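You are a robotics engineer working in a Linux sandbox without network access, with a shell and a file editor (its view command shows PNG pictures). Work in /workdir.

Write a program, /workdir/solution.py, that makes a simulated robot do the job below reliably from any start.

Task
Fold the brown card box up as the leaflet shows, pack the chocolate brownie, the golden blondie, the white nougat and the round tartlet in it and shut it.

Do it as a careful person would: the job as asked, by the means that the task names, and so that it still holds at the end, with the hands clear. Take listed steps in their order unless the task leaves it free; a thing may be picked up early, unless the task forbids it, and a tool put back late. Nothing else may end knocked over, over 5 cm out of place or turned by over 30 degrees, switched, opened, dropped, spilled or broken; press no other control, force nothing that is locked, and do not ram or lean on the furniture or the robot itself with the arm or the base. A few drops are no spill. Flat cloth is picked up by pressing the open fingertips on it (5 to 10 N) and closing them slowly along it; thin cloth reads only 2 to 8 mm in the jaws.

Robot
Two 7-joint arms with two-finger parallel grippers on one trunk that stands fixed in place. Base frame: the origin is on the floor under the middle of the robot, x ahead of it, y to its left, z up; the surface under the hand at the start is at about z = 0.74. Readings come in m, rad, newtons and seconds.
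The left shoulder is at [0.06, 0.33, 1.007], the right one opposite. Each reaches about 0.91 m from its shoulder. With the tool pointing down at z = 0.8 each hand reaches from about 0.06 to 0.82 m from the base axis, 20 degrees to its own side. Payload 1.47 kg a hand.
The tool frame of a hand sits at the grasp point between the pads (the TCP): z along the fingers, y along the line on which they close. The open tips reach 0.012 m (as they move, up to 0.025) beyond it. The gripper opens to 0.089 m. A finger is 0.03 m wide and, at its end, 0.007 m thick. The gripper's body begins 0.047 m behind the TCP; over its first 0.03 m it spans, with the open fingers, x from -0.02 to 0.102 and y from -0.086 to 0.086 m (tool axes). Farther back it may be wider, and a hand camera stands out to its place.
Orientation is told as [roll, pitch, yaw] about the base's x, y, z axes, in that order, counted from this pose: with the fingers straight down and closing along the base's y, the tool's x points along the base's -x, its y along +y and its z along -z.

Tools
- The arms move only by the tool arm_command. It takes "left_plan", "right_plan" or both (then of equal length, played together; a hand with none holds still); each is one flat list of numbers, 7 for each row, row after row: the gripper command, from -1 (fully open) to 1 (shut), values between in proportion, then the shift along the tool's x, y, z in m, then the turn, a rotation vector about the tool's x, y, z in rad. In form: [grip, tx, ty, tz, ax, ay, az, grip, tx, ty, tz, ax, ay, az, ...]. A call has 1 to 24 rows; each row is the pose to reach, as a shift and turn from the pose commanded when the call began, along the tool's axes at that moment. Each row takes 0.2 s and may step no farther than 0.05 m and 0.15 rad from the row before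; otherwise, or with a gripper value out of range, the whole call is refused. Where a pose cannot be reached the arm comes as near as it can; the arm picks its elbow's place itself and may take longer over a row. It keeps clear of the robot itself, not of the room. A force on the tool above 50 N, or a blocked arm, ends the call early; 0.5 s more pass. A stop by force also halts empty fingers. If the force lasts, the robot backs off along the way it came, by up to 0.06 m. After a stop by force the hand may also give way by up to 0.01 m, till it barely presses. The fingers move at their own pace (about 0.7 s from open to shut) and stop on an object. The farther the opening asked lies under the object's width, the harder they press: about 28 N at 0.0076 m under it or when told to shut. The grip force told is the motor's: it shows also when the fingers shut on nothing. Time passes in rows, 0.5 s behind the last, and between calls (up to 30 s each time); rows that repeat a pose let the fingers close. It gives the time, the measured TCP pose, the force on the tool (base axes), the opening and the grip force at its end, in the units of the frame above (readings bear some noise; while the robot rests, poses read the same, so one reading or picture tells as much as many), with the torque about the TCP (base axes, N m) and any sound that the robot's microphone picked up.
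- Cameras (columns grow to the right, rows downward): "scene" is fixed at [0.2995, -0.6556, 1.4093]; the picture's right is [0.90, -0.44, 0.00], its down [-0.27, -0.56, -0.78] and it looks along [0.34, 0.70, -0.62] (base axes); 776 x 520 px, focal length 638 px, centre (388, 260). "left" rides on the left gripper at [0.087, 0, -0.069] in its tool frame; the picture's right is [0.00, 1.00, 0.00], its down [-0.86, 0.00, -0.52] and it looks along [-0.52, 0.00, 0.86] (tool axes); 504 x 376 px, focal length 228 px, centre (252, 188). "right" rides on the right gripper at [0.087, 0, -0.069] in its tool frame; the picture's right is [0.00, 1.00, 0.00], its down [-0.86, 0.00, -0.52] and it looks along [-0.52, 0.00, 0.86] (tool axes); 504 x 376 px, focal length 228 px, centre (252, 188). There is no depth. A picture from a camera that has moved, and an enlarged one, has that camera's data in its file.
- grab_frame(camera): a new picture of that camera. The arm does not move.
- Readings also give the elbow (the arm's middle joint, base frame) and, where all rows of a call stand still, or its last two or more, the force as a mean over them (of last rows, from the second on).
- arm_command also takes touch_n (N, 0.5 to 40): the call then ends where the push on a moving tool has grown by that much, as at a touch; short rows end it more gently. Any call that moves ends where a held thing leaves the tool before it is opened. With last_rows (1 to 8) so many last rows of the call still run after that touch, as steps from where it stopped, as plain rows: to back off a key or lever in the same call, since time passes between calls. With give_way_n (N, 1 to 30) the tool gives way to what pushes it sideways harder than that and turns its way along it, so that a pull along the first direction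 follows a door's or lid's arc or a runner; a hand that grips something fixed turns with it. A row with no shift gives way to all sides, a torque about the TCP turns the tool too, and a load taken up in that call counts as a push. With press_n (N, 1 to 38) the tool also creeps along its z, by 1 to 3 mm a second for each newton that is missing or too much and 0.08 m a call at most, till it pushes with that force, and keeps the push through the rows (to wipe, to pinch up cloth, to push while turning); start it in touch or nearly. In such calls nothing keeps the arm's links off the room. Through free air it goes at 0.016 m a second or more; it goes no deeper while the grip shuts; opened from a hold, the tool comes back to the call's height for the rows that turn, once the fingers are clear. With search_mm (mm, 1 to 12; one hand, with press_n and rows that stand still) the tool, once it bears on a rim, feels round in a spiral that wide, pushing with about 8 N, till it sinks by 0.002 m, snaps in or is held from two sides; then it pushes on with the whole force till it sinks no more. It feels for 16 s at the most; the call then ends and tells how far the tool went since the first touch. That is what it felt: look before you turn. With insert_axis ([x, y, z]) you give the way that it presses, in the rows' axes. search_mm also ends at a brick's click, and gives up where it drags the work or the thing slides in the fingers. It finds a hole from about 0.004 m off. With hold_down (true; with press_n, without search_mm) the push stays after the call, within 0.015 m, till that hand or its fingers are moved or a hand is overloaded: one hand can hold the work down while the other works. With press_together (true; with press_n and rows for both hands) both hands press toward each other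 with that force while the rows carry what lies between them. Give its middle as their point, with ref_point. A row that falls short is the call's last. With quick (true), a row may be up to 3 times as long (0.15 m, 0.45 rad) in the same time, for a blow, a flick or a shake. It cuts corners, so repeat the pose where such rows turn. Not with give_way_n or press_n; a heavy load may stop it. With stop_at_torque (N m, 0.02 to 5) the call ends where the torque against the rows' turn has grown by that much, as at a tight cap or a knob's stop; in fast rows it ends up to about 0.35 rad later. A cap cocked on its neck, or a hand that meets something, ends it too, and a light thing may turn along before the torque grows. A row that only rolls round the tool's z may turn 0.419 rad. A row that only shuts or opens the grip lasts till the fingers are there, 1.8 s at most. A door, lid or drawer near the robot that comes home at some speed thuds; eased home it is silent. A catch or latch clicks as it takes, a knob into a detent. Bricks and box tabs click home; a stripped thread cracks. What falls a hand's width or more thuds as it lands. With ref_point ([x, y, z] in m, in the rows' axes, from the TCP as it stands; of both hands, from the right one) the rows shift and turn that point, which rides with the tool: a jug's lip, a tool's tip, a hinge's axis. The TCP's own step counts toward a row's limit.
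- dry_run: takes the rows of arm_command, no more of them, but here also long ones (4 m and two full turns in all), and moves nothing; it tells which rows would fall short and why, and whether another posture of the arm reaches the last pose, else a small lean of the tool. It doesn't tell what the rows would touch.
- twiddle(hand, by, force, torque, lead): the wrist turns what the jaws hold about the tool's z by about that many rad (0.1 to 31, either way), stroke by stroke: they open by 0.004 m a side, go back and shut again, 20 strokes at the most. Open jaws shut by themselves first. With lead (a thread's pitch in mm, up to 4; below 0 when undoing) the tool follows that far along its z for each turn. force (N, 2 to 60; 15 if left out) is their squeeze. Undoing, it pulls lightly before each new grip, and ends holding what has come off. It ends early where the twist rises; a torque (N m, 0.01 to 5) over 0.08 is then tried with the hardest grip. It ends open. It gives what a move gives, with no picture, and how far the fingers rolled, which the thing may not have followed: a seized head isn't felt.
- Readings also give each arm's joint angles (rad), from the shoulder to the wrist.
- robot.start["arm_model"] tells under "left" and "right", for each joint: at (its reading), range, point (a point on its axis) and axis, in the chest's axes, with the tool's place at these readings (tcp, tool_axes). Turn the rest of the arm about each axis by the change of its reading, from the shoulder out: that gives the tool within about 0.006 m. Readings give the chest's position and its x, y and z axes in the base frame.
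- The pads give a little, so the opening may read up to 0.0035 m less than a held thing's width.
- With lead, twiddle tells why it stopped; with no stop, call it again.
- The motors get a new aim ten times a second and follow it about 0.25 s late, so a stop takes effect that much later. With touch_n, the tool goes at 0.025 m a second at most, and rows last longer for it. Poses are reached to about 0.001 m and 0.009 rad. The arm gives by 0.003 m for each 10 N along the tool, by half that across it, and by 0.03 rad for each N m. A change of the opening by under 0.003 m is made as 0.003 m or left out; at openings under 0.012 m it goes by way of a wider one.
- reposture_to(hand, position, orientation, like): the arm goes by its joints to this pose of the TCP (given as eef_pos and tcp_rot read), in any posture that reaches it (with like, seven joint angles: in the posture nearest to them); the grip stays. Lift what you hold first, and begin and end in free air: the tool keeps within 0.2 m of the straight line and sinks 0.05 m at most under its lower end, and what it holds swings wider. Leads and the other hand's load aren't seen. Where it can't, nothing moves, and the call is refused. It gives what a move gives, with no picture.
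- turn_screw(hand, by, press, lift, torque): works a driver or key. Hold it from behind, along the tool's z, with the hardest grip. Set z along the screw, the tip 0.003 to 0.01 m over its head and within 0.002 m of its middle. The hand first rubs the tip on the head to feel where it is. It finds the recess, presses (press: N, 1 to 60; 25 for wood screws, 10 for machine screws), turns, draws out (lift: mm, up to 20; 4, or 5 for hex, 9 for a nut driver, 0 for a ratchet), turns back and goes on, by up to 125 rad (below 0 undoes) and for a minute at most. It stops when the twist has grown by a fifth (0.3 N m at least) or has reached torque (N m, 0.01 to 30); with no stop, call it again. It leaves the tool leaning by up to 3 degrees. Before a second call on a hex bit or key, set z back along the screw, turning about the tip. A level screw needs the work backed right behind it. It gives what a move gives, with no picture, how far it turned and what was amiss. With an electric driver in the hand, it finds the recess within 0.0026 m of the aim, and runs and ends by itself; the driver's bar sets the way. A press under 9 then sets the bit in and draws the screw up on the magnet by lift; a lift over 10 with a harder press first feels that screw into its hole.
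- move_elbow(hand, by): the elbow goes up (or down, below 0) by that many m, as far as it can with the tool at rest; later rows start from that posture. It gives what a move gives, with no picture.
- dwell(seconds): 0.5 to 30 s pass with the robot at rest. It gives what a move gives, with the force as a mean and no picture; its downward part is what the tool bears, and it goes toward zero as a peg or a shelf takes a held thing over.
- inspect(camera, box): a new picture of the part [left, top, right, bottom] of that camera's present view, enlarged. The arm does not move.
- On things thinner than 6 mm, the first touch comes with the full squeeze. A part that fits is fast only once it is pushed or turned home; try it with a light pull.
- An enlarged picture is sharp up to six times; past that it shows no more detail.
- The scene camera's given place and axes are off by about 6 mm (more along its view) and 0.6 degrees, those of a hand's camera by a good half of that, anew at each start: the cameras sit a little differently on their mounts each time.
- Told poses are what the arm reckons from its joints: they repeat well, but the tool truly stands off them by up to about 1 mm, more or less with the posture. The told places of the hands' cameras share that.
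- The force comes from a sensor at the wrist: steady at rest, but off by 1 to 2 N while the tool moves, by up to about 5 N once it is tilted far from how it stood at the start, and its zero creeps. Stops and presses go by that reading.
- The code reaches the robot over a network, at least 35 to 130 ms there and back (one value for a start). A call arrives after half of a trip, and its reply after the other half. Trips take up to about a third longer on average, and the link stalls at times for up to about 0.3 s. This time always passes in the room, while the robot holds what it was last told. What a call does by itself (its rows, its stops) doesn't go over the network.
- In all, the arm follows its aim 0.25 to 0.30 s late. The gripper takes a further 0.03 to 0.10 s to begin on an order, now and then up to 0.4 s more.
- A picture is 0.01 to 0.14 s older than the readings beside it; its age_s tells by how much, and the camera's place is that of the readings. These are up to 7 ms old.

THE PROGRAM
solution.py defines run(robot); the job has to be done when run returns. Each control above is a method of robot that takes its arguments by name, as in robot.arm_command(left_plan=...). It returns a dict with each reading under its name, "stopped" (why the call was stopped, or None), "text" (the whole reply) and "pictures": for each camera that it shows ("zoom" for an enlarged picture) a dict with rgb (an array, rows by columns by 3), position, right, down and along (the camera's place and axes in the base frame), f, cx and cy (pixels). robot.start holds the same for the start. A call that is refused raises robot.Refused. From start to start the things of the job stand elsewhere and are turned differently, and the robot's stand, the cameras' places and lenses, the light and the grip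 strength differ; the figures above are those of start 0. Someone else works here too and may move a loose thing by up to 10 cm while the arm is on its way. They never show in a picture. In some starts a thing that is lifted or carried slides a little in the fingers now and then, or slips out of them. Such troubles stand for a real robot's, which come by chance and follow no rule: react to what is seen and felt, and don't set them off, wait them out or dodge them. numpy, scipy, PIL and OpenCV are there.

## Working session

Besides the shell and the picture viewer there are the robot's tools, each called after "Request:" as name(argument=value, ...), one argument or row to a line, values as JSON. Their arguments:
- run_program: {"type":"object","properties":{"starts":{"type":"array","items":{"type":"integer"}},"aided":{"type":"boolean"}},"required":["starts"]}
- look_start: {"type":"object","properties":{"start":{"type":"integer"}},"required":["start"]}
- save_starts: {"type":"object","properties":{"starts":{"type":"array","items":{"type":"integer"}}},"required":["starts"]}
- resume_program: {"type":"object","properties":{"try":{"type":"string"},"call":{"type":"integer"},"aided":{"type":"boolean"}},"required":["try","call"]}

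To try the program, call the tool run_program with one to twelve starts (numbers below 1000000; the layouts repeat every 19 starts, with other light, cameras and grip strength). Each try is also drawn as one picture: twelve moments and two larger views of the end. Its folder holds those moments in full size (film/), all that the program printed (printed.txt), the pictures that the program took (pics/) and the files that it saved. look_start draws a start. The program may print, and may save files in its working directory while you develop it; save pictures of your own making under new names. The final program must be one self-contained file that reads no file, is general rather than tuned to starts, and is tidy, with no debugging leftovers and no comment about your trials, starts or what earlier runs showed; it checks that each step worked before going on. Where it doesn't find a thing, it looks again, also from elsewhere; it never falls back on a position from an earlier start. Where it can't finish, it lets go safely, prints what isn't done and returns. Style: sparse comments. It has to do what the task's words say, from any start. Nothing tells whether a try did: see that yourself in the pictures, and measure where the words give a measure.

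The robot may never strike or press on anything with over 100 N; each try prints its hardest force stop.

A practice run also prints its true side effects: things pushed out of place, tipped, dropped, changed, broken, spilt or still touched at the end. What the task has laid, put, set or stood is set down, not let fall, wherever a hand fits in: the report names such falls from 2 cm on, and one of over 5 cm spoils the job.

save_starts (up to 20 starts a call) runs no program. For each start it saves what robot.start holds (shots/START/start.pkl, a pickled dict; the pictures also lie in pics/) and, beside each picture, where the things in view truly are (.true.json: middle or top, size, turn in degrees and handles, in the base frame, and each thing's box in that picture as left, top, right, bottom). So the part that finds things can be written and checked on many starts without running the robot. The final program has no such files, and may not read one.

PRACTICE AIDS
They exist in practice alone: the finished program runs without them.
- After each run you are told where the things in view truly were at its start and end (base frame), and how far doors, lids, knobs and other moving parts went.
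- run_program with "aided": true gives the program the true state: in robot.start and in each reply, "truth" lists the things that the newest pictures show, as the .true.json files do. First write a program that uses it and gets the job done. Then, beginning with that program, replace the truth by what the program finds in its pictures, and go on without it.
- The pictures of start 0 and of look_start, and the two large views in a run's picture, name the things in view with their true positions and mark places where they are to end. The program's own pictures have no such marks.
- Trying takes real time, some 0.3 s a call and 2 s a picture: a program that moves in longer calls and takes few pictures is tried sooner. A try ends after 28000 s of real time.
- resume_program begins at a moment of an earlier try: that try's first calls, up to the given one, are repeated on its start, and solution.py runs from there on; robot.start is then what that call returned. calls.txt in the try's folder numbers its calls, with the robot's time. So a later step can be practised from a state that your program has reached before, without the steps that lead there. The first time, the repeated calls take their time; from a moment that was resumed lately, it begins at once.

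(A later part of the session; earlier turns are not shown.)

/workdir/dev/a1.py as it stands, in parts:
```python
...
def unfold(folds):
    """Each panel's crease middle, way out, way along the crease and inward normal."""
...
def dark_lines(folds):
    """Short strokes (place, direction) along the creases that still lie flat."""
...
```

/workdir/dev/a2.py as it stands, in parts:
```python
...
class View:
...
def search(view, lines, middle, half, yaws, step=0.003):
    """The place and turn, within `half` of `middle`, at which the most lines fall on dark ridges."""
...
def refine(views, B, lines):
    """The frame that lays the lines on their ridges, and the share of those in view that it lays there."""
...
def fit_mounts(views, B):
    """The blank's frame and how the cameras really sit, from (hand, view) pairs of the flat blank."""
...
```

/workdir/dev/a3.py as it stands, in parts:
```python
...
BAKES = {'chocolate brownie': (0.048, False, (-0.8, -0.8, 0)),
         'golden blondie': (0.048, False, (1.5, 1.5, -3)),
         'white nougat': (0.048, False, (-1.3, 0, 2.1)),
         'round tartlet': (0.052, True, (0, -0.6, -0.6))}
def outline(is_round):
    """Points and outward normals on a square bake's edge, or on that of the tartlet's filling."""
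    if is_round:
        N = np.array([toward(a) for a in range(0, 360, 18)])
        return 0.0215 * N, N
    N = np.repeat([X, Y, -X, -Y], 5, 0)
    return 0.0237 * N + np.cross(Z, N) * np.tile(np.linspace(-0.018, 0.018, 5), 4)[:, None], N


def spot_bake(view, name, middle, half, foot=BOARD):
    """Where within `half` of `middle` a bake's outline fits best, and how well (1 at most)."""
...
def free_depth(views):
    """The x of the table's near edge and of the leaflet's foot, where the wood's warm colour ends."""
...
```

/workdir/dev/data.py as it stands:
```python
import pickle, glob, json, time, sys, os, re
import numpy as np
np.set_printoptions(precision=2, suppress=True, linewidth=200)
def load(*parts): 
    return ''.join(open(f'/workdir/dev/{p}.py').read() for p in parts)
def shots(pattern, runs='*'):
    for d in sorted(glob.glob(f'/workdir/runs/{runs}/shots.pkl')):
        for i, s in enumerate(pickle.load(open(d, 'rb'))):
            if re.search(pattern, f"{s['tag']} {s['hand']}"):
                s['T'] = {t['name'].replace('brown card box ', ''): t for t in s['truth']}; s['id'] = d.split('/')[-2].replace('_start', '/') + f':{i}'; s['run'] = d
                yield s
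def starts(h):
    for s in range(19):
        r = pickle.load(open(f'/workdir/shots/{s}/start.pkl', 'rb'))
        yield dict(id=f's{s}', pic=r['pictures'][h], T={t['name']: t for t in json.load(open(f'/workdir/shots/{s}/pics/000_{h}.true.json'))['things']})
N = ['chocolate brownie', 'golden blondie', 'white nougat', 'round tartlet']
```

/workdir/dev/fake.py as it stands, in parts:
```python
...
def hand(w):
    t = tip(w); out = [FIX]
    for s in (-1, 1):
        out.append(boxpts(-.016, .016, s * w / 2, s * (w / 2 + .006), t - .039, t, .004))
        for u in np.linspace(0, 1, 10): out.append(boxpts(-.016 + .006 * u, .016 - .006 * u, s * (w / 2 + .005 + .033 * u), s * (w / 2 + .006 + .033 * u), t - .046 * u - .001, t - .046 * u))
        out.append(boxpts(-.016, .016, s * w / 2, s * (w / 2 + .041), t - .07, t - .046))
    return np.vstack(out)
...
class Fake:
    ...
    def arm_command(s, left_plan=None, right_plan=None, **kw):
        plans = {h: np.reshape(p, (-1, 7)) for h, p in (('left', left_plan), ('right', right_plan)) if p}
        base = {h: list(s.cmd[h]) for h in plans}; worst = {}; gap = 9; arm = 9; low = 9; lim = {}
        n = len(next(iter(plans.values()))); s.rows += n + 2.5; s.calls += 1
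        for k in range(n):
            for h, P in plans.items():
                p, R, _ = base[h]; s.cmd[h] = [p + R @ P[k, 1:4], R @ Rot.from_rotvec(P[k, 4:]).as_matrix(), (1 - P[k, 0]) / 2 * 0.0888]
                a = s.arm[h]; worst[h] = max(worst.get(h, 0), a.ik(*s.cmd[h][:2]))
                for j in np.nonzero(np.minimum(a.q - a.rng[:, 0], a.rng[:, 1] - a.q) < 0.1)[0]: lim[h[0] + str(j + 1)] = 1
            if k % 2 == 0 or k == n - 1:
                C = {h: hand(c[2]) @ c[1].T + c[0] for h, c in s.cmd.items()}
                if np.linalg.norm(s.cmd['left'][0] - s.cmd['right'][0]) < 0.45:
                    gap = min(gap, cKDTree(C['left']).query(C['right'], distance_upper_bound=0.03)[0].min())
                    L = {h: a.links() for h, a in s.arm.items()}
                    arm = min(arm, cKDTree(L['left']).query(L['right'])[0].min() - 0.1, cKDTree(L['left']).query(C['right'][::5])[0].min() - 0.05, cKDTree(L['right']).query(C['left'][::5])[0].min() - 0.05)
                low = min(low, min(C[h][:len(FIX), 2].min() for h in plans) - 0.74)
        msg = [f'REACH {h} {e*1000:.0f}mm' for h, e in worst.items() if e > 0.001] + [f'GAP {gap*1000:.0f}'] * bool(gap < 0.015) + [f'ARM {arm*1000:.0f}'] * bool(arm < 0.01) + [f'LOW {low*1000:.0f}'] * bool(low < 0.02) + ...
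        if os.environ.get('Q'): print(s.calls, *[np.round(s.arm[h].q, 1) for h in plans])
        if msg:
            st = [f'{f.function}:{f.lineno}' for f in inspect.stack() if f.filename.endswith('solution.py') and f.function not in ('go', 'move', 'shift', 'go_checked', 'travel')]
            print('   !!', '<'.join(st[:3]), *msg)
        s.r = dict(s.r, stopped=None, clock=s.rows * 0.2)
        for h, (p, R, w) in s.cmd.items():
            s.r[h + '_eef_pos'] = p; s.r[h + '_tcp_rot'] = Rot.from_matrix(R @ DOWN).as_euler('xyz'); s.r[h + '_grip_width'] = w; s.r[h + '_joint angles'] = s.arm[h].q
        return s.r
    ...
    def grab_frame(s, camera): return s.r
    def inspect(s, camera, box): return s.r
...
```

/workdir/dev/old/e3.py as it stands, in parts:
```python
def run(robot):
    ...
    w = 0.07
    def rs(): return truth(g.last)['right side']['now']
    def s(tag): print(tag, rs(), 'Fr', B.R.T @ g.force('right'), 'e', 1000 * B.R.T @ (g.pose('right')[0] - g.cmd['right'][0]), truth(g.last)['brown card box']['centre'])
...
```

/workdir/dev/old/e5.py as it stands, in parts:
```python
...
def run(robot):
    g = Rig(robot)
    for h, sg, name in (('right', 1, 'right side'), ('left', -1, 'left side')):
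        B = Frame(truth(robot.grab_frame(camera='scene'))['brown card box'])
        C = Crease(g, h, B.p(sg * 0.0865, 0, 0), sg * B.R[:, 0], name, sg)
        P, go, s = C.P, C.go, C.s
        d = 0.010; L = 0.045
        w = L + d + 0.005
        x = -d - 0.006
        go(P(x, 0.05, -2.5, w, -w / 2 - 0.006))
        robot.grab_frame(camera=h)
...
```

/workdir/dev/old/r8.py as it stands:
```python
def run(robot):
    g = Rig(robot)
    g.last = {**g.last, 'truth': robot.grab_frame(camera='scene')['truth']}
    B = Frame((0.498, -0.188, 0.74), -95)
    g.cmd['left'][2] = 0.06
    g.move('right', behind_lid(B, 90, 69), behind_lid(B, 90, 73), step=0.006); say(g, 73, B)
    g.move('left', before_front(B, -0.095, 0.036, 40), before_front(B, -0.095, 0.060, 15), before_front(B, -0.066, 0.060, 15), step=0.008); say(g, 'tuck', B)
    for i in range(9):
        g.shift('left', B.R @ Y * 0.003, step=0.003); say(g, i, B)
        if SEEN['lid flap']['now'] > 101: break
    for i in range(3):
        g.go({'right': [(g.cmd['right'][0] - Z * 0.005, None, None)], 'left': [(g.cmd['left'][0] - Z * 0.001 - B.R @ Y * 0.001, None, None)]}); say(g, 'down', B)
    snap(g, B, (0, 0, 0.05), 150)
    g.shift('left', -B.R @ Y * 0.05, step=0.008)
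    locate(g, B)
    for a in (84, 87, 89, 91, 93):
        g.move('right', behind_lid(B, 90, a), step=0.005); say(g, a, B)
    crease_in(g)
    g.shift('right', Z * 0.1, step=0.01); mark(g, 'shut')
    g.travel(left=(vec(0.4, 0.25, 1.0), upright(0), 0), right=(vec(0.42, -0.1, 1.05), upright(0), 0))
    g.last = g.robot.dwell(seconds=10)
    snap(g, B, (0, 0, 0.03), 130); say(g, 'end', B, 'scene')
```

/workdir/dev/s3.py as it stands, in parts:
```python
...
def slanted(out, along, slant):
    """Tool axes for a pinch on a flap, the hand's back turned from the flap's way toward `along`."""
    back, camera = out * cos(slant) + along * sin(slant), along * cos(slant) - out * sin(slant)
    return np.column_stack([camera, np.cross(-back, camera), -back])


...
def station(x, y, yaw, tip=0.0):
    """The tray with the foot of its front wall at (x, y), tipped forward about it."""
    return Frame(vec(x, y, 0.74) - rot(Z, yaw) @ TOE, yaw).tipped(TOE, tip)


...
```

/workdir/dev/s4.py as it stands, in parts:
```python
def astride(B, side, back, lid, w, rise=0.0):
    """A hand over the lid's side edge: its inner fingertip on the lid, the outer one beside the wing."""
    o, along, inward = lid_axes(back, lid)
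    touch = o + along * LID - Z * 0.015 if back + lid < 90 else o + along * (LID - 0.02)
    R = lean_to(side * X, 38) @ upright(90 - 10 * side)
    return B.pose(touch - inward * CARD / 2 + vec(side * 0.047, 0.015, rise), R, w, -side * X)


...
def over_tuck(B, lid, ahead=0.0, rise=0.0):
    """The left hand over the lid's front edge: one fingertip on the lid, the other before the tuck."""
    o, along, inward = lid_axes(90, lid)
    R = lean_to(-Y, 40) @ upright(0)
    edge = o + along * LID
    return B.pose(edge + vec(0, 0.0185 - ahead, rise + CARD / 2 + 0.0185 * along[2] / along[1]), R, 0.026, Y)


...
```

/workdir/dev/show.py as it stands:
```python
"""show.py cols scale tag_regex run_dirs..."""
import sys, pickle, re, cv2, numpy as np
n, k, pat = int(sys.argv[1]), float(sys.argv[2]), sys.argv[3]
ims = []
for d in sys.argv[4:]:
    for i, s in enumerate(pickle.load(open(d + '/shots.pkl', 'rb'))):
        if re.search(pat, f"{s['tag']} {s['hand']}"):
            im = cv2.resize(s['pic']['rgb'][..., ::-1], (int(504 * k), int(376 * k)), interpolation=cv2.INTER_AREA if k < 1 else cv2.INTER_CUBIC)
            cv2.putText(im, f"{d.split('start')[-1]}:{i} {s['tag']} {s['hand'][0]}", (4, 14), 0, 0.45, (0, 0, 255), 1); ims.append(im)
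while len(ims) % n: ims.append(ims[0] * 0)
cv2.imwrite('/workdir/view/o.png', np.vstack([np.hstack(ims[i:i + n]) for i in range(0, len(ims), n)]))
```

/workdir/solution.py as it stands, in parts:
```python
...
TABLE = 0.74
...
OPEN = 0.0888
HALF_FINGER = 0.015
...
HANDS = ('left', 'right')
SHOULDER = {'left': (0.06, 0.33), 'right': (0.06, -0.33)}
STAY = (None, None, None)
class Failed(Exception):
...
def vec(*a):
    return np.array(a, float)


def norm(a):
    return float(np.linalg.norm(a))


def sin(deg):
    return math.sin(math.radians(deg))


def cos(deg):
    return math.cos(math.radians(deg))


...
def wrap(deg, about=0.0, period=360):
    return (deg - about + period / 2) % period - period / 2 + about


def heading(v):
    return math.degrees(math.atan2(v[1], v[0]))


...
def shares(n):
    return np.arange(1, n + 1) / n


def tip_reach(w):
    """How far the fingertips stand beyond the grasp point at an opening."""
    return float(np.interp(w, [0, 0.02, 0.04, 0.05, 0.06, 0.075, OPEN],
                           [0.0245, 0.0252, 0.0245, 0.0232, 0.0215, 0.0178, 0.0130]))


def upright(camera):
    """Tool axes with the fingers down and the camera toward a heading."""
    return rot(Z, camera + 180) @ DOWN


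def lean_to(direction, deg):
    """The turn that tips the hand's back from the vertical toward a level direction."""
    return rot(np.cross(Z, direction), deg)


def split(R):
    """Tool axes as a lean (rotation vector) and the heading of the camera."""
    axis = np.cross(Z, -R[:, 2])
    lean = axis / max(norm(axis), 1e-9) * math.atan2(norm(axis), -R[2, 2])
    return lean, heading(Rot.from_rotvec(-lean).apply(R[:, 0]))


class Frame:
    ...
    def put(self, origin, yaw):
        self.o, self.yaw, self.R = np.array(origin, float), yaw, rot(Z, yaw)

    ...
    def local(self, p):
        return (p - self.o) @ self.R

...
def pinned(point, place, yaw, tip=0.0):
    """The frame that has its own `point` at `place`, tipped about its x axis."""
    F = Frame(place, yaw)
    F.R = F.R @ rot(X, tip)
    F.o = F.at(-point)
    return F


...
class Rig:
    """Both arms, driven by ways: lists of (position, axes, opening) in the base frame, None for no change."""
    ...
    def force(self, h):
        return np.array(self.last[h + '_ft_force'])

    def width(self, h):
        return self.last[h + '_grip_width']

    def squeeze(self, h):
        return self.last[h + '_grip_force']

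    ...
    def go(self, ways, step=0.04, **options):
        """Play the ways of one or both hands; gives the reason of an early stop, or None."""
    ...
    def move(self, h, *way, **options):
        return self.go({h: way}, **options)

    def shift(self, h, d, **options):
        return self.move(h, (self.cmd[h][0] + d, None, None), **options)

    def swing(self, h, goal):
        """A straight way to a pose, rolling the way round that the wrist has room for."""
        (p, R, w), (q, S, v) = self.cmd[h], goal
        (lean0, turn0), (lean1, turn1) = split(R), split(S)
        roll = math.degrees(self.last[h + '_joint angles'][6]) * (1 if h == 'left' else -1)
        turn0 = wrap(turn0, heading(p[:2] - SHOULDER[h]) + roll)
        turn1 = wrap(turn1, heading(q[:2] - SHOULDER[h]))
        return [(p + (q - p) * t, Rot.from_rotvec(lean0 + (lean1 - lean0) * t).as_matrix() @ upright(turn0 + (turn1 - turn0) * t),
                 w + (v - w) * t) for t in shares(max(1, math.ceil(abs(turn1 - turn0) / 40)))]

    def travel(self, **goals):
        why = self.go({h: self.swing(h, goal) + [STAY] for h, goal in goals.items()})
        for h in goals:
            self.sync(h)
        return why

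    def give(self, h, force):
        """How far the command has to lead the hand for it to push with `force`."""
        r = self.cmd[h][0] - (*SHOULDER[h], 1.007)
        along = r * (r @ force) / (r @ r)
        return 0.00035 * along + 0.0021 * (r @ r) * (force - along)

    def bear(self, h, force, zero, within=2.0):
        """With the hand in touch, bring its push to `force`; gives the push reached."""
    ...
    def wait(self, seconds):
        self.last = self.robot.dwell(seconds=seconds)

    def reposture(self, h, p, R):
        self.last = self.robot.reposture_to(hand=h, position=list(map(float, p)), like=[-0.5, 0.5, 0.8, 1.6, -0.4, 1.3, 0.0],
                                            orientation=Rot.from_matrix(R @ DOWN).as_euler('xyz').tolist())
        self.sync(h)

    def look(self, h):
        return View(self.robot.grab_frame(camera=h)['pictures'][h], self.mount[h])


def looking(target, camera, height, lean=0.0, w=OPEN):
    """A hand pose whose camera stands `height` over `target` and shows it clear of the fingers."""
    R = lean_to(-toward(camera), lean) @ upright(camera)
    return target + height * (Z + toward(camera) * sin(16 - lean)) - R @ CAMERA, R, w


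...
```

```bash
cd /workdir; sed -i 's/return 0.0215 \* N, N/return 0.022 * N, N/' dev/a3.py; cat > dev/a4.py <<'E'


# Finding things

class Box(Frame):
    """The base of the box, its folds so far, and the free room on the table around it."""

    def __init__(self):
        super().__init__((0.55, -0.15, TABLE), 0)
        self.folds, self.edge, self.far, self.side = {}, None, None, None


def overview(g, **places):
    R = lean_to(-X, 30) @ upright(0)
    g.travel(**{h: (vec(*p, 1.1), R, OPEN) for h, p in places.items()})
    return [g.look(h) for h in places]


def find_box(g, B):
    lines = dark_lines(B.folds)
    for place in ((0.44, -0.2), (0.36, -0.3), (0.5, -0.1), (0.36, -0.1)):
        view, = overview(g, right=place)
        F, fit = refine([view], search(view, lines, (place[0] + 0.09, place[1] + 0.04), 0.3, np.arange(-280, 80, 2)), lines)
        if fit > 0.4:
            return B.put(F.o, F.yaw)
    raise Failed('the box is not to be seen')


def locate(g, B, hands=HANDS):
    """Look at the box from where the hands are; gives how far off it was, or None if it is not there."""
    F, fit = refine([g.look(h) for h in hands], B, dark_lines(B.folds))
    if fit < 0.5:
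        return None
    off = norm(F.o - B.o) + 0.002 * abs(F.yaw - B.yaw)
    B.put(F.o, F.yaw)
    return off


def approach(g, B, poses):
    """Take the hands to their poses over the box, and after it if it has been moved."""
    for _ in range(4):
        g.travel(**poses())
        off = locate(g, B)
        if off is None:
            rise(g)
            overview(g, left=(0.44, 0.2))
            find_box(g, B)
        elif off < 0.006:
            return
    raise Failed('the box cannot be made out from near by')


def rise(g, height=0.2):
    g.go({h: [(vec(*g.pose(h)[0][:2], max(g.pose(h)[0][2], TABLE + height)), None, None)] for h in HANDS}, step=0.025)


def survey(g, B):
    for h, y in zip(HANDS, (0.25, -0.3)):
        g.reposture(h, (0.45, y, 1.0), upright(0))
    views = overview(g, left=(0.44, 0.2), right=(0.44, -0.2))
    B.edge, B.far = free_depth(views)
    B.side = min(find_bake(g, name, views[0]).o[1] for name in BAKES) - 0.08
    find_box(g, B)


def find_bake(g, name, view=None):
    for place in ((0.44, 0.2), (0.36, 0.3), (0.5, 0.1), (0.4, 0.0)):
        view = view or overview(g, left=place)[0]
        F, fit = spot_bake(view, name, (0.55, place[1]), 0.3)
        if fit > 0.58:
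            return F
        view = None
    raise Failed(f'the {name} is not to be seen')


def calibrate(g, B):
    for _ in range(3):
        views = []
        for camera, height in ((0, 0.3), (-60, 0.22), (55, 0.24)):
            g.travel(**{h: looking(B.at((0, 0.02, 0)) + (0, s * 0.12, 0), camera, height, 10) for h, s in zip(HANDS, (1, -1))})
            views += [(h, g.look(h)) for h in HANDS]
        F, mounts, fit = fit_mounts(views, B)
        if fit > 0.6:
            g.mount = mounts
            return B.put(F.o, F.yaw)
        overview(g, left=(0.44, 0.2))
        find_box(g, B)
    raise Failed('the views of the blank do not agree')


# Sliding the blank to where both hands can work on it

def work_place(B):
    x = max(B.edge + 0.2, min(0.52, B.far - 0.32))
    return Frame((x, min(-0.13, B.side - 0.18), TABLE), float(np.interp(x, (0.43, 0.52, 0.64), (-112, -100, -92))))


def way_to(B, goal, share):
    """Frames along a share of the way, shifted off the board and the leaflet."""
    out = [Frame(B.o, B.yaw)]
    for t in np.linspace(0, share, 7):
        F = pinned(MIDDLE, B.at(MIDDLE) * (1 - t) + goal.at(MIDDLE) * t, B.yaw + (goal.yaw - B.yaw) * t)
        over = F.at(OUTLINE).max(0) - (max(B.far, goal.o[0] + 0.32) - 0.01, B.side - 0.01, np.inf)
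        out.append(Frame(F.o - np.maximum(over, 0), F.yaw))
    return out


def pick_spots(B, frames):
    """Two small flat panels, far apart, that stay on the table and in reach."""
    spots = [hinge + way * PANELS[name][3] / 2 for name, (hinge, way, _, normal) in unfold(B.folds).items()
             if (name in ('inner', 'tuck') or name[0] in ('ear', 'wing')) and normal[2] > 0.99]
    best = -np.inf, None
    for a in spots:
        for b in spots:
            P, Q = (np.array([F.at(s)[:2] for F in frames]) for s in (a, b))
            far = np.array([np.linalg.norm(p - SHOULDER[h], axis=1) for h, p in zip(HANDS, (P, Q))])
            apart, beside = norm(a - b), (P - Q)[:, 1].min()
            if apart > 0.19 and beside > 0.05 and 0.3 < far.min() and far.max() < 0.8 and min(P[:, 0].min(), Q[:, 0].min()) > B.edge + 0.025:
                best = max(best, (min(apart, 0.3) + min(beside, 0.2) - 2 * max(0, far.max() - 0.68), (a, b)), key=lambda c: c[0])
    return best[1]


def fingertip(h, p):
    """The pose that sets the edge of the shut fingers on p."""
    away = vec(*(p[:2] - SHOULDER[h]), 0)
    R = lean_to(-away, np.interp(norm(away), (0.6, 0.8), (10, 27))) @ upright(heading(away))
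    return p + R[:, 0] * HALF_FINGER - R[:, 2] * tip_reach(0), R, 0


def drag(g, B, goal):
    for share in (1, 0.75, 0.55, 0.4, 0.25, 0.12):
        frames = way_to(B, goal, share)
        spots = pick_spots(B, frames)
        if spots:
            break
    else:
        raise Failed('the blank is out of reach')
    at = lambda F, z: {h: fingertip(h, F.at(s) + Z * z) for h, s in zip(HANDS, spots)}
    g.travel(**at(B, 0.1))
    g.go({h: [pose] for h, pose in at(B, 0.012).items()}, step=0.025)
    zero = {h: g.force(h) for h in HANDS}
    g.go({h: [pose] for h, pose in at(B, 0.001).items()}, step=0.004)
    lead = {}
    for h, pose in at(B, 0).items():
        g.bear(h, -8 * Z, zero[h])
        lead[h] = g.cmd[h][0] - pose[0]
    for F, G in zip(frames, frames[1:]):
        start, end = at(F, 0), at(G, 0)
        n = math.ceil(max(norm(end[h][0] - start[h][0]) for h in HANDS) / 0.012)
        if n:
            ways = {}
            for h in HANDS:
                (p, _, _), (q, R, _) = start[h], end[h]
                lead[h] += g.give(h, Z * (g.force(h) - zero[h] - 8 * Z)) * 0.7
                pull = g.give(h, 3 * (q - p) / max(norm(q - p), 0.01))
                turn = Rot.from_matrix(R @ g.cmd[h][1].T).as_rotvec()
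                ways[h] = [(p + (q - p) * t + lead[h] + pull, Rot.from_rotvec(turn * t).as_matrix() @ g.cmd[h][1], 0) for t in shares(n)]
            if g.go(ways):
                break
    g.go({h: [(g.pose(h)[0] + Z * z, None, None) for z in (0.004, 0.1)] for h in HANDS})


def bring(g, B):
    goal = work_place(B)
    for _ in range(8):
        if abs(goal.yaw - B.yaw) < 5 and (np.abs(goal.o - B.o) < (0.011, 0.025, 1)).all():
            return
        drag(g, B, goal)
        g.travel(left=(vec(0.44, 0.2, 1.0), upright(0), OPEN))
        find_box(g, B)
    raise Failed('the blank does not slide to its place')
E
cat > dev/a5.py <<'E'


# Side walls and ears

HAND_OF = {-1: 'left', 1: 'right'}


def hold(g, B, h, spot, R, force):
    g.move(h, B.pose((*spot, 0.010), R, 0), step=0.025)
    zero = g.force(h)
    g.move(h, B.pose((*spot, 0.002), R, 0), step=0.004)
    g.bear(h, B.R @ force, zero)


def let_go(g, h, height=0.1):
    p = g.pose(h)[0]
    g.move(h, (p + Z * 0.002, None, None), (vec(p[0], p[1], TABLE + height), None, None), step=0.015)


def crease_in(g):
    """Card keeps more of a fold that is held for a while."""
    g.wait(6)


def holding(side):
    return (-side * 0.035, 0.0), lean_to(-side * X, 20) @ upright(90 + 90 * side)


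class Crease:
    """A crease on the table and the hand that works on the panel beyond it."""

    def __init__(self, g, B, h, point, out, length, camera):
        self.g, self.B, self.h, self.point, self.out, self.length, self.camera = g, B, h, point, out, length, camera

    def pad(self, u, z, tilt, w=0.04):
        return self.B.pose(self.point + self.out * u + Z * z, lean_to(self.out, tilt) @ upright(self.camera), w, self.out)

    def face(self, a, r, tilt):
        return self.pad(r * cos(a) + CARD / 2 * sin(a), r * sin(a) + CARD / 2 * (1 - cos(a)), tilt)

    def ready(self, z):
        return self.pad(self.length + 0.008, z, 5, 0.07)

    def lift(self, top, push=18, spring=4.4):
        """Press a pad against the flat panel's edge and carry the edge up by friction."""
        g, h, L, out = self.g, self.h, self.length, self.B.R @ self.out
        for _ in range(3):
            g.move(h, self.ready(0.007), step=0.025)
            zero = g.force(h)
            g.move(h, self.ready(-0.001), step=0.004)
            g.bear(h, -3 * Z, zero, 1.5)
            g.shift(h, -0.012 * out, step=0.004)
            first = -push * out - 3 * Z
            g.bear(h, first, zero, 1.5)
            (p, R, w), way = g.cmd[h], []
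            for a in (0.5, 1, 2, *range(4, top + 1, 3)):
                force = -push * (cos(a) * out + sin(a) * Z) + spring * min(1, a / 12) * (cos(a) * Z - sin(a) * out)
                way.append((p + L * ((cos(a) - 1) * out + sin(a) * Z) + g.give(h, force - first), R, w))
            g.move(h, *way, step=0.02)
            carried = norm(g.force(h) - zero) > 6
            g.move(h, self.ready(L * sin(top)), step=0.01)
            if carried:
                return
            locate(g, self.B)
        raise Failed('the edge of a wall slips off the finger')


def raise_side(g, B, side):
    h, other, (spot, R) = HAND_OF[side], HAND_OF[-side], holding(side)
    c = Crease(g, B, h, vec(side * HALF_X, 0, 0), side * X, WALL, 90)
    approach(g, B, lambda: {other: B.pose((*spot, 0.09), R, 0), h: c.ready(0.08)})
    hold(g, B, other, spot, R, (side * 6, 0, -32))
    locate(g, B)
    c.lift(44)
    g.move(h, c.pad(WALL + 0.012, 0.005, 25))
    zero = g.force(h)
    g.move(h, c.pad(0.03, 0.010, 25), c.face(60, 0.028, 25), step=0.006)
    g.move(h, *[c.face(a, 0.03, 20) for a in np.linspace(70, 152, 8)], step=0.008)
    crease_in(g)
    felt = norm(g.force(h) - zero) > 3
    g.move(h, *[c.face(a, 0.03, 20) for a in (110, 90, 70, 50)], c.pad(0.035, 0.075, 20, 0.05))
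    let_go(g, other)
    B.folds['side', side] = 82
    return felt


def fold_ear(g, B, side, end):
    """Push the ear in with the back of a finger, then wipe it round onto its wall."""
    h, tight, clear = HAND_OF[side], 0.03 if end < 0 else 0.019, 0.068 if end < 0 else 0.058
    up, inward = vec(side * cos(85), 0, sin(85)), vec(-side * sin(85), 0, cos(85))
    R = lean_to(-Y, 10 if end > 0 else 0) @ upright(90)
    hinge = vec(side * HALF_X, end * (EAR_Y + 0.002), CARD / 2)

    def outer(n, t, z=0.009):
        return B.pose(hinge + (-side * n, end * t, z), lean_to(side * X, 10) @ R, 0.04, side * X)

    def inner(n, t, w, height=0.026):
        return B.pose(hinge + end * t * Y + up * height + inward * n, lean_to(side * X, 5) @ R, w, inward)

    g.move(h, outer(-0.022, 0.042, 0.085), outer(-0.022, 0.042), step=0.02)
    g.move(h, outer(0.015, 0.038), outer(0.036, 0.021), STAY, STAY, step=0.008)
    g.move(h, outer(0.015, clear, 0.015), inner(0.022, clear, 0.05), step=0.015)
    g.move(h, inner(0.026, 0.005, 0.05), inner(0.026, -0.032, 0.04), inner(tight - CARD / 2, -0.032, tight), STAY, step=0.008)
    crease_in(g)
    g.move(h, inner(0.03, -0.03, 0.032), inner(0.03, 0.02, 0.032), inner(0.022, 0.04, 0.04), inner(0.015, 0.04, 0.04, 0.085), step=0.012)
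    B.folds['ear', side, end] = 88 if end < 0 else 95


def fold_ears(g, B, side):
    h, other, (spot, R) = HAND_OF[side], HAND_OF[-side], holding(side)
    approach(g, B, lambda: {other: B.pose((*spot, 0.09), R, 0), h: B.pose((side * 0.1, 0, 0.1), upright(90), 0.06)})
    hold(g, B, other, spot, R, (0, 0, -15))
    for end in (-1, 1):
        fold_ear(g, B, side, end)
        locate(g, B)
    let_go(g, other)
    B.folds['side', side] = 76
    return True


# The front wall, rolled over the ears until its tabs click into the slots

def raise_front(g, B):
    h, spot, R = 'left', (0.005, 0.045), lean_to(X + Y / 2, 22) @ upright(0)
    edge = Crease(g, B, h, vec(0, -HALF_Y - 0.048, 0), -Y, 0.0485, 180)
    g.travel(left=edge.ready(0.1))
    approach(g, B, lambda: dict(left=edge.ready(0.1), right=B.pose((*spot, 0.09), R, 0)))
    hold(g, B, 'right', spot, R, (0, -6, -32))
    locate(g, B)
    edge.lift(55)
    c = Crease(g, B, h, vec(-0.035, -HALF_Y, 0), -Y, 0.0965, 180)
    g.move(h, c.pad(0.11, 0.005, 25))
    zero = g.force(h)
    g.move(h, c.pad(0.080, 0.009, 25), step=0.006)
    g.move(h, *[c.pad(0.076 * cos(a), 0.076 * sin(a), 25, 0.03) for a in range(15, 105, 8)], step=0.012)
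    g.move(h, *[c.pad(-0.003 + 0.034 * cos(a), 0.053 + 0.034 * sin(a), 25, 0.025) for a in (135, 150, 165, 180)], step=0.006)
    return norm(g.force(h) - zero) > 2.5


def roll_front(g, B):
    h, clicks = 'left', g.clicks

    def finger(y, z, tilt, w):
        return B.pose((-0.035, y - HALF_Y, z), lean_to(-Y, tilt) @ lean_to(-X, 8) @ upright(180), w, Y)

    g.move(h, finger(0.040, 0.056, 15, 0.003), STAY, STAY, finger(0.039, 0.055, -3, 0.003))
    g.move(h, *[finger(0.038, 0.054, -6, w) for w in np.linspace(0.01, 0.066, 8)], STAY)
    g.move(h, finger(0.038, 0.052, 25, 0.066), finger(0.037, 0.050, 30, 0.044), step=0.003)
    let_go(g, 'right')
    for y, z in ((0.036, 0.042), (0.034, 0.035), (0.030, 0.028), (0.023, 0.022), (0.014, 0.018), (0.007, 0.014), (0, 0.01)):
        across = vec(y + 0.002, max(0, z - 0.026))
        g.move(h, finger(y, z, heading(across), norm(across)), STAY, step=0.006)
    on_rim = lambda z: B.pose((0.045, 0.004 - HALF_Y, z), lean_to(X, 15) @ upright(0), 0)
    g.travel(right=on_rim(0.09))
    g.move('right', on_rim(0.056))
    zero = g.force('right')
    for _ in range(12):
        if g.clicks >= clicks + 2 or norm(g.force('right') - zero) > 42:
            break
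        g.shift('right', g.give('right', -4 * Z) * (1, 1, 0) - 0.003 * Z, step=0.002)
    let_go(g, 'right', 0.12)
    g.move(h, (None, None, 0.035), STAY, STAY)
    g.shift(h, Z * 0.1)
    B.folds.update({'front': 90, 'rim': 77, 'inner': 103, ('side', -1): 89, ('side', 1): 89})
    return g.clicks >= clicks + 2
E
cat > dev/a6.py <<'E'


# Back wall, lid wings and tuck flap: the left hand tips the tray up, the right one bends each flap

REST = 45


def lid_axes(back, lid):
    """The lid's crease, the way along the lid and its inward normal."""
    hinge, way, _, normal = unfold({'back': back, 'lid': lid})['lid']
    return hinge, way, normal


def slanted(out, along, slant):
    """Tool axes for a pinch on a flap, the hand's back turned from the flap's way toward `along`."""
    back, camera = out * cos(slant) + along * sin(slant), along * cos(slant) - out * sin(slant)
    return np.column_stack([camera, np.cross(-back, camera), -back])


def on_front(B, w=0.0, off=0.0):
    R = lean_to(-X, 30) @ upright(0)
    return B.pose(vec(-0.03, 0.003 - HALF_Y, 0.018) - R[:, 2] * off, R, w)


def on_wing(B, side, back, fold, w=0.0, off=0.0):
    o, along, inward = lid_axes(back, 0)
    out = side * X * cos(fold) + inward * sin(fold)
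    R = slanted(out, along, 45)
    return B.pose(o + side * LID_X * X + along * 0.092 + out * 0.021 - R[:, 2] * off, R, w)


def on_tuck(B, back, fold, w=0.0, off=0.0):
    o, along, inward = lid_axes(back, 0)
    out = along * cos(fold) + inward * sin(fold)
    R = slanted(out, X, 25)
    return B.pose(o + along * LID + out * 0.016 - R[:, 2] * off, R, w)


class Tray:
    """The tray in the left hand. Its state: x and y of the front wall's foot, yaw, and how far it is tipped forward."""

    def __init__(self, g, B):
        self.g, self.state = g, vec(*B.at(TOE)[:2], B.yaw, 0)

    def frame(self):
        x, y, yaw, tip = self.state
        return pinned(TOE, (x, y, TABLE), yaw, tip)

    def carry(self, goal, right=None, start=(), end=()):
        """Move the tray while the right hand, on a flap, takes its folds from `start` to `end`."""
        a, b = np.r_[self.state, start], np.r_[goal, end]
        ways = {'left': [], 'right': []} if right else {'left': []}
        for t in shares(max(2, math.ceil(np.abs((b - a) / (0.02, 0.02, 5, 5, 5, 5)[:len(a)]).max()))):
            now = a + (b - a) * t
            self.state = now[:4]
            ways['left'].append(on_front(self.frame()))
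            if right:
                ways['right'].append(right(self.frame(), *now[4:]))
        if self.g.go(ways) or not 0.005 < self.g.width('left') < 0.014:
            raise Failed('the tray is not held')

    def pinch(self, at):
        g, F = self.g, self.frame()
        p, R, w = at(F, 0.08, 0.06)
        g.travel(right=(p + Z * 0.03, R, w))
        g.move('right', (p, R, w), at(F, 0.08, 0), step=0.025)
        g.move('right', *[at(F, w, 0) for w in (0.065, 0.05, 0.035, 0.02, 0)], STAY, STAY, STAY)
        if not 0.0015 < g.width('right') < 0.006:
            raise Failed('a flap of the lid is not in the fingers')

    def unpinch(self, at):
        F = self.frame()
        self.g.move('right', at(F, 0.03, 0), STAY, STAY, at(F, 0.03, 0.09))
        self.g.shift('right', Z * 0.06)

    def bend_wing(self, side):
        wing = lambda F, fold: on_wing(F, side, REST, fold)
        self.carry(self.state, wing, [10], [95])
        crease_in(self.g)
        self.carry(self.state, wing, [95], [57])
        self.unpinch(lambda F, w, off: on_wing(F, side, REST, 57, w, off))


def bend_flaps(g, B):
    x, y = max(B.edge + 0.04, min(0.42, B.far - 0.4)), min(-0.15, B.side - 0.1)
    g.travel(right=looking(B.at((0.06, 0.1, 0)), -30, 0.3, 15))
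    approach(g, B, lambda: dict(left=on_front(B, 0.035, 0.08)))
    g.move('left', on_front(B, 0.035), step=0.02)
    g.move('left', on_front(B), STAY, STAY, STAY)
    tray, first = Tray(g, B), (min(x + 0.03, max(x, B.far - 0.4)), y, -115)
    tray.carry((*first, 0))
    tray.carry((*first, 45))
    tray.pinch(lambda F, w, off: on_wing(F, 1, -3, 10, w, off))
    back_wall = lambda F, back: on_wing(F, 1, back, 10)
    tray.carry((*first, 0), back_wall, [-3], [90])
    crease_in(g)
    tray.carry((x, y, -100, 30), back_wall, [90], [REST])
    tray.bend_wing(1)
    tray.carry((x, -0.25, -85, 38))
    tray.pinch(lambda F, w, off: on_wing(F, -1, REST, 10, w, off))
    tray.bend_wing(-1)
    last = (x, min(y, -0.18), -95)
    tray.carry((*last, 40))
    tray.pinch(lambda F, w, off: on_tuck(F, REST, 5, w, off))
    tray.carry((*last, 10), on_tuck, [REST, 5], [REST, 75])
    tray.carry((*last, 0), on_tuck, [REST, 75], [42, 120])
    crease_in(g)
    tray.carry((*last, 0), on_tuck, [42, 120], [42, 70])
    tray.unpinch(lambda F, w, off: on_tuck(F, 42, 70, w, off))
    B.put(tray.frame().o, last[2])
    B.folds.update({'back': 42, 'tuck': 70, ('wing', -1): 54, ('wing', 1): 54})
    g.move('left', on_front(B, 0.03), STAY, STAY, on_front(B, 0.03, 0.09))
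    return True


# Packing

PLACES = dict(zip(BAKES, ((0.034, 0.033), (-0.034, 0.033), (0.034, -0.027), (-0.034, -0.027))))
GRASP = lean_to(-Y, 15) @ upright(90)


def grasp_frame(F, name, others):
    """The bake's frame, turned so that the fingers keep clear of its neighbours and the arm reaches it."""
    size, is_round, _ = BAKES[name]
    easy = heading(F.o[:2] - SHOULDER['left']) - 90

    def merit(G):
        room = [norm((G.at((s * (size / 2 + 0.012), 0, 0)) - p)[:2]) for s in (-1, 1) for p in others]
        return min(room + [0.055]) - 0.00005 * abs(G.yaw - easy)

    return max((Frame(F.o, wrap(F.yaw + a, easy, 180)) for a in range(0, 180, 15 if is_round else 90)), key=merit)


def hover_over(g, name):
    w, F, others = BAKES[name][0] + 0.016, find_bake(g, name), []
    for _ in range(6):
        G = grasp_frame(F, name, others)
        g.travel(left=G.pose((0, 0, 0.07), GRASP, OPEN))
        view = g.look('left')
        F, fit = spot_bake(view, name, F.o, 0.12)
        if fit < 0.58:
            F = find_bake(g, name)
            continue
        others = [N.o for N, fit in (spot_bake(view, n, F.o, 0.08) for n in BAKES if n != name) if fit > 0.5 and norm(N.o - F.o) > 0.04]
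        now = grasp_frame(F, name, others)
        if norm(now.o - G.o) < 0.012 and abs(now.yaw - G.yaw) < 20:
            return now, w
    raise Failed(f'the {name} cannot be made out from near by')


def pack_bake(g, B, name):
    h, size, place = 'left', BAKES[name][0], PLACES[name]
    F, w = hover_over(g, name)
    g.move(h, F.pose((0, 0, 0.05), GRASP, w), STAY, F.pose((0, 0, 0.006), GRASP, w), step=0.015)
    for w in size - np.arange(0.004, 0.017, 0.003):
        g.move(h, F.pose((0, 0, 0.006), GRASP, w), STAY, STAY, STAY)
        if g.squeeze(h) > 2.8:
            break
    g.move(h, F.pose((0, 0, 0.02), GRASP, w), F.pose((0, 0, 0.062), GRASP, w), step=0.012)
    if g.squeeze(h) > 1:
        g.travel(left=B.pose((*place, 0.072), GRASP, w))
        locate(g, B)
    if g.squeeze(h) < 1:
        g.move(h, (None, None, OPEN), STAY)
        return False
    R = lean_to(-np.sign(place[0]) * X, 6) @ GRASP
    g.move(h, B.pose((*place, 0.068), R, w), B.pose((*place, 0.035), R, w), step=0.015)
    low = vec(*place, 0.0125)
    g.move(h, B.pose(low, R, w), step=0.005)
    g.move(h, B.pose(low, R, size + 0.005), STAY, STAY)
    g.move(h, B.pose(low - R[:, 2] * 0.075, R, size + 0.005), step=0.015)
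    locate(g, B)
    return True


# Shutting

def astride(B, side, back, lid, w, rise=0.0):
    """A hand over the lid's side edge: its inner fingertip on the lid, the outer one beside the wing."""
    o, along, inward = lid_axes(back, lid)
    touch = o + along * LID - Z * 0.015 if back + lid < 90 else o + along * (LID - 0.02)
    R = lean_to(side * X, 38) @ upright(90 - 10 * side)
    return B.pose(touch - inward * CARD / 2 + vec(side * 0.047, 0.015, rise), R, w, -side * X)


def before_front(B, y, z):
    R = lean_to(-Y, 40) @ upright(90)
    return B.pose(vec(0.02, y, z) - R[:, 0] * HALF_FINGER, R, 0.078)


def raise_lid(g, B):
    approach(g, B, lambda: dict(left=before_front(B, -0.11, 0.12), right=astride(B, 1, 30, 0, 0.08, 0.13)))
    g.go({'left': [before_front(B, -0.095, 0.04), before_front(B, -0.079, 0.04)], 'right': [astride(B, 1, 30, 0, 0.08)]}, step=0.02)
    g.move('right', *[astride(B, 1, 30 + 60 * t, 8 * t, 0.08) for t in np.linspace(0, 1, 10)])
    g.move('right', *[astride(B, 1, 90, a, 0.08) for a in range(12, 45, 4)])
    crease_in(g)
    g.move('right', *[astride(B, 1, 90, a, 0.08) for a in (40, 36)])
    B.folds.update(back=88, lid=36)


def wings_in(g, B):
    raise_lid(g, B)
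    p, R, w = astride(B, -1, 90, 36, 0.08)
    g.move('left', before_front(B, -0.11, 0.06), B.pose((-0.15, -0.14, 0.1), lean_to(-X - Y, 25) @ upright(90), 0.08),
           (p + B.R @ (-0.03, 0.02, 0.04), R, w))
    locate(g, B)
    g.move('left', astride(B, -1, 90, 36, 0.08), step=0.015)

    def both(*steps):
        g.go({h: [(p + g.give(h, B.R @ X * -side * push), R, w)
                  for lid, opening, push in steps for p, R, w in [astride(B, side, 90, lid, opening)]]
              for side, h in HAND_OF.items()})

    both(*[(36, w, push) for w, push in ((0.072, 0), (0.064, 1), (0.058, 2), (0.053, 4), (0.048, 6), (0.048, 6), (0.048, 6))],
         *[(a, 0.048, 6) for a in np.linspace(37, 70, 16)])
    crease_in(g)
    both((70, 0.052, 3), (70, 0.058, 0), (70, 0.064, 0))
    g.go({h: [(g.cmd[h][0] + B.R @ (side * 0.03, 0, 0.1), None, None)] for side, h in HAND_OF.items()}, step=0.02)
    B.folds.update({'back': 90, 'lid': 69, ('wing', -1): 87, ('wing', 1): 87})
    return True


def behind_back(B, gap, z):
    return B.pose((0, HALF_Y + CARD / 2 + HALF_FINGER + gap, z), lean_to(X, 5) @ upright(90), 0.07)


def over_tuck(B, lid, ahead, rise=0.0):
    """The left hand over the lid's front edge: one fingertip on the lid, the other before the tuck."""
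    o, along, _ = lid_axes(90, lid)
    tip = o + along * LID + vec(0, 0.0185 - ahead, rise + CARD / 2 + 0.0185 * along[2] / along[1])
    return B.pose(tip, lean_to(-Y, 40) @ upright(0), 0.026, Y)


def tuck_in(g, B):
    approach(g, B, lambda: dict(right=behind_back(B, 0.02, 0.15), left=over_tuck(B, 70, 0.06, 0.08)))
    g.go({'right': [behind_back(B, 0.02, 0.015), behind_back(B, 0.001, 0.015)], 'left': [over_tuck(B, 70, 0.06, 0.004)]}, step=0.02)
    g.move('left', over_tuck(B, 70, 0.02, 0.004), over_tuck(B, 70, -0.002), STAY, step=0.008)
    g.move('left', *[over_tuck(B, a, -0.002) for a in (73, 76, 78)], step=0.004)
    g.move('left', over_tuck(B, 78, 0.012, 0.002), over_tuck(B, 78, 0.015, 0.05), step=0.008)
    R = lean_to(-Y, 20) @ upright(90)
    on_top = lambda z: B.pose(vec(0, -0.05, z) + R[:, 0] * HALF_FINGER, R, 0.05)
    g.travel(left=on_top(0.11))
    zero = g.force('left')
    g.move('left', on_top(0.052), step=0.006)
    g.bear('left', -9 * Z, zero)
    crease_in(g)
    g.go({'left': [on_top(0.06), on_top(0.2)], 'right': [behind_back(B, 0.02, 0.015), behind_back(B, 0.02, 0.2)]}, step=0.02)
    B.folds.update(lid=89, tuck=91)
    return True
E
cat > dev/a7.py <<'E'


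def front_wall(g, B):
    return raise_front(g, B) and roll_front(g, B)


def lay_out(g, B):
    survey(g, B)
    bring(g, B)
    calibrate(g, B)
    return True


def make_room(g, B):
    g.travel(right=looking(B.at((0.1, 0, 0)), -70, 0.3, 20))
    locate(g, B)
    return True


def finish(g, B):
    overview(g, left=(0.44, 0.2), right=(0.44, -0.2))
    return True


STEPS = [('laying the blank out', lay_out),
         ('raising the right wall', raise_side, 1),
         ('raising the left wall', raise_side, -1),
         ('folding the left ears in', fold_ears, -1),
         ('folding the right ears in', fold_ears, 1),
         ('locking the front wall', front_wall),
         ('bending the lid up', bend_flaps),
         ('making room', make_room),
         *[(f'packing the {name}', pack_bake, name) for name in BAKES],
         ('guiding the wings in', wings_in),
         ('tucking the lid in', tuck_in),
         ('taking the hands away', finish)]


def run(robot, first=0):
    g, B = Rig(robot), Box()
    for i, (title, step, *args) in list(enumerate(STEPS))[begin(g, B):]:
        try:
            mark(g, B, i, title)
            if not any(step(g, B, *args) for _ in range(3 if step is pack_bake else 1)):
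                raise Failed('it does not work')
        except (Failed, robot.Refused) as why:
            print(f'Not done: {title} ({why}) and what follows it.')
            break
    mark(g, B, 99, 'end')
E
cat > dev/dbg.py <<'E'


import pickle, inspect, json
np.set_printoptions(precision=4, suppress=True, linewidth=200)
SEEN, ANG, SHOTS, DBG = {}, {}, [], dict(n=0, step=0, B=None)
try: TRACE = open('trace.txt', 'w', buffering=1)
except OSError: TRACE = open('/dev/null', 'w')
NAMES = {'front': 'front wall', 'rim': 'wall top', 'inner': 'inner wall', 'back': 'back wall', 'lid': 'lid', 'tuck': 'lid flap'}
for s_, n_ in ((-1, 'left'), (1, 'right')):
    NAMES.update({('side', s_): n_ + ' side', ('wing', s_): n_ + ' lid wing', ('ear', s_, -1): n_ + ' front ear', ('ear', s_, 1): n_ + ' back ear'})
def truth(r):
    T = {t['name'].replace('brown card box ', ''): t for t in r.get('truth', [])}
    SEEN.update(T); return T
def true_frame(T):
    b = T.get('brown card box')
    if not b: return None
    pts = [((0, 0), b['centre'][:2])] + [(p, T[k]['pivot'][:2]) for k, p in (('front wall', (0, -HALF_Y)), ('back wall', (0, HALF_Y)), ('left side', (-HALF_X, 0)), ('right side', (HALF_X, 0))) if k in T and 'pivot' in T[k]]
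    f = lambda x: np.r_[np.concatenate([Frame((*x[:2], 0), x[2]).at((*p, 0))[:2] - q for p, q in pts]), (x[2] - b['yaw']) * 0.001]
    x = least_squares(f, [*b['centre'][:2], b['yaw']]).x
    return Frame((*x[:2], TABLE), wrap(x[2], -100))
def where():
    st = [f for f in inspect.stack(0) if f.function not in ('where', 'note', 'call', 'go', 'move', 'shift', 'travel', 'look', 'wait', '<lambda>', '<genexpr>', '<listcomp>', 'run', 'look_kept', 'locate_logged') and f.filename.endswith('solution.py')]
    return '<'.join(f'{f.function}:{f.lineno}' for f in st[:2])
def changes(T, every=False):
    out = []
    for k, v in sorted(T.items()):
        if 'now' in v and abs(v['now'] - (0 if every else ANG.get(k, 0))) > 1.5:
            out.append(f"{''.join(w[0] for w in k.split()) if ' ' in k else k}={v['now']:.0f}")
            if not every: ANG[k] = v['now']
        elif not every and (k in BAKES or k == 'brown card box') and 'centre' in v:
            now = np.r_[v['centre'], v['yaw'] * 0.001, v['tilt'] * 0.001]
            if k in ANG and np.abs(now - ANG[k]).max() > 0.0015: out.append(f"{k.split()[-1]}{v['centre']}{v['yaw']:.0f}/{v['tilt']}".replace(' ', ''))
            if k not in ANG or np.abs(now - ANG[k]).max() > 0.0015: ANG[k] = now
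    return ' '.join(out)
class Spy:
    def __init__(s, robot): s.r = robot; s.start = robot.start; s.Refused = robot.Refused; truth(robot.start)
    def __getattr__(s, name):
        def call(**k):
            r = getattr(s.r, name)(**k); DBG['n'] += 1; T = truth(r); DBG['reply'] = r
            if name != 'grab_frame':
                R = DBG['B'].R if DBG['B'] else np.eye(3); t = f"{DBG['n']} {where()} {changes(T)}"
                for h in HANDS:
                    F = np.array(r[h + '_ft_force']) @ R; q = np.array(r[h + '_joint angles'])
                    if np.abs(F).max() > 1.5 or r[h + '_grip_force'] > 0.7: t += f" |{h[0]}{np.round(F).astype(int).tolist()} w{r[h + '_grip_width']*1000:.1f} g{r[h + '_grip_force']:.1f}".replace(', ', ',')
                    if min((q - (-3.05, -2.02, -3.05, -0.05, -3.05, -1.66, -3.05)).min(), ((3.05, 2.06, 3.05, 3.16, 3.05, 3.1, 3.05) - q).min()) < 0.06: t += f" LIM{h[0]}{np.round(q, 1).tolist()}".replace(', ', ',')
                odd = [l[:150] for l in r['text'].split(chr(10)) if any(w in l for w in ('short', 'reach', 'heard'))] + [(r['stopped'] or '')[:90]] * bool(r['stopped'])
                print(t, *(['!!'] + odd) * bool(odd), file=TRACE)
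            return r
        return call
_init = Rig.__init__
Rig.__init__ = lambda g, robot: _init(g, Spy(robot))
def look_kept(g, h):
    r = g.robot.grab_frame(camera=h); B = DBG['B']
    SHOTS.append(dict(tag=f"{DBG['step']} {where()}", hand=h, pic={k: (np.array(v) if k == 'rgb' else v) for k, v in r['pictures'][h].items()}, truth=r.get('truth', []), w=g.width(h), mount=g.mount[h],
                      B=(B.o, B.yaw, dict(B.folds)), seen=dict(SEEN), hands={k: (*g.pose(k), g.width(k)) for k in HANDS}, n=DBG['n']))
    return View(r['pictures'][h], g.mount[h], g.width(h))
Rig.look = look_kept
_locate = locate
def locate_logged(g, B, *a, **k):
    was = Frame(B.o, B.yaw); n = len(SHOTS)
    off = _locate(g, B, *a, **k) if len(dark_lines(B.folds)) else [g.look(h) for h in HANDS] and None
    F = true_frame({t['name'].replace('brown card box ', ''): t for s in SHOTS[n:] for t in s['truth']})
    if F:
        print('   locate', where(), 'off', off and round(off * 1000, 1), 'err', np.round(F.local(B.o)[:2] * 1000, 1), round(B.yaw - F.yaw, 1), file=TRACE)
        if CHEAT(B): B.put(F.o, F.yaw); off = norm(F.o - was.o) + 0.002 * abs(F.yaw - was.yaw)
    return off
locate = locate_logged
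CHEAT = lambda B: bool(B.folds)
def mark(g, B, i, title):
    DBG.update(step=i, B=B); b = SEEN.get('brown card box', {})
    print(f"== {i} {title} call {DBG['n']} t={g.last['clock']:.0f}", changes(SEEN, True), b.get('centre'), b.get('yaw'), file=TRACE)
    state = dict(i=i, n=DBG['n'], clock=g.last['clock'], B=[*B.o, B.yaw], folds=repr(B.folds), room=[B.edge, B.far, B.side], mount={h: list(m) for h, m in g.mount.items()}, w={h: g.cmd[h][2] for h in HANDS})
    print('STATE', json.dumps(state), file=TRACE)
    pickle.dump(SHOTS, open('shots.pkl', 'wb'))
    if i == 99: print('t=%.0f' % g.last['clock'], changes(SEEN, True), *[np.round(B.local(SEEN[n]['centre']) * 1000).astype(int).tolist() for n in BAKES if n in SEEN])
    elif i > LAST: raise Failed('stop here')
def begin(g, B):
    DBG['B'] = B
    if not RESUME: return 0
    S = min(RESUME, key=lambda S: np.abs(np.array(S['key']) - np.r_[g.pose('left')[0], g.pose('right')[0]]).sum() if 'key' in S else abs(S['clock'] - g.last['clock']))
    B.put(S['B'][:3], S['B'][3]); B.folds = eval(S['folds']); B.edge, B.far, B.side = S['room']; g.mount = {h: np.array(m) for h, m in S['mount'].items()}; DBG['n'] = S['n']
    for h in HANDS: g.cmd[h][2] = S['w'][h]
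    return S['i']
RESUME, LAST = [], 99
E
cat > dev/b.sh <<'E'
#!/bin/bash
# b.sh [LAST] [run_dir step]  -> debug build; with run_dir+step prints the call to resume from
cd /workdir; cat dev/a[0-7].py dev/dbg.py > solution.py; echo "LAST = ${1:-99}" >> solution.py
if [ -n "$2" ]; then l=$(grep "^STATE {\"i\": $3," runs/$2/trace.txt | cut -c7-); echo "RESUME = [json.loads(r'''$l''')]" >> solution.py; echo "$l" | cut -c1-50; fi
python3 -m py_compile solution.py
E
chmod +x dev/b.sh; dev/b.sh
```

```text
(no output)
```

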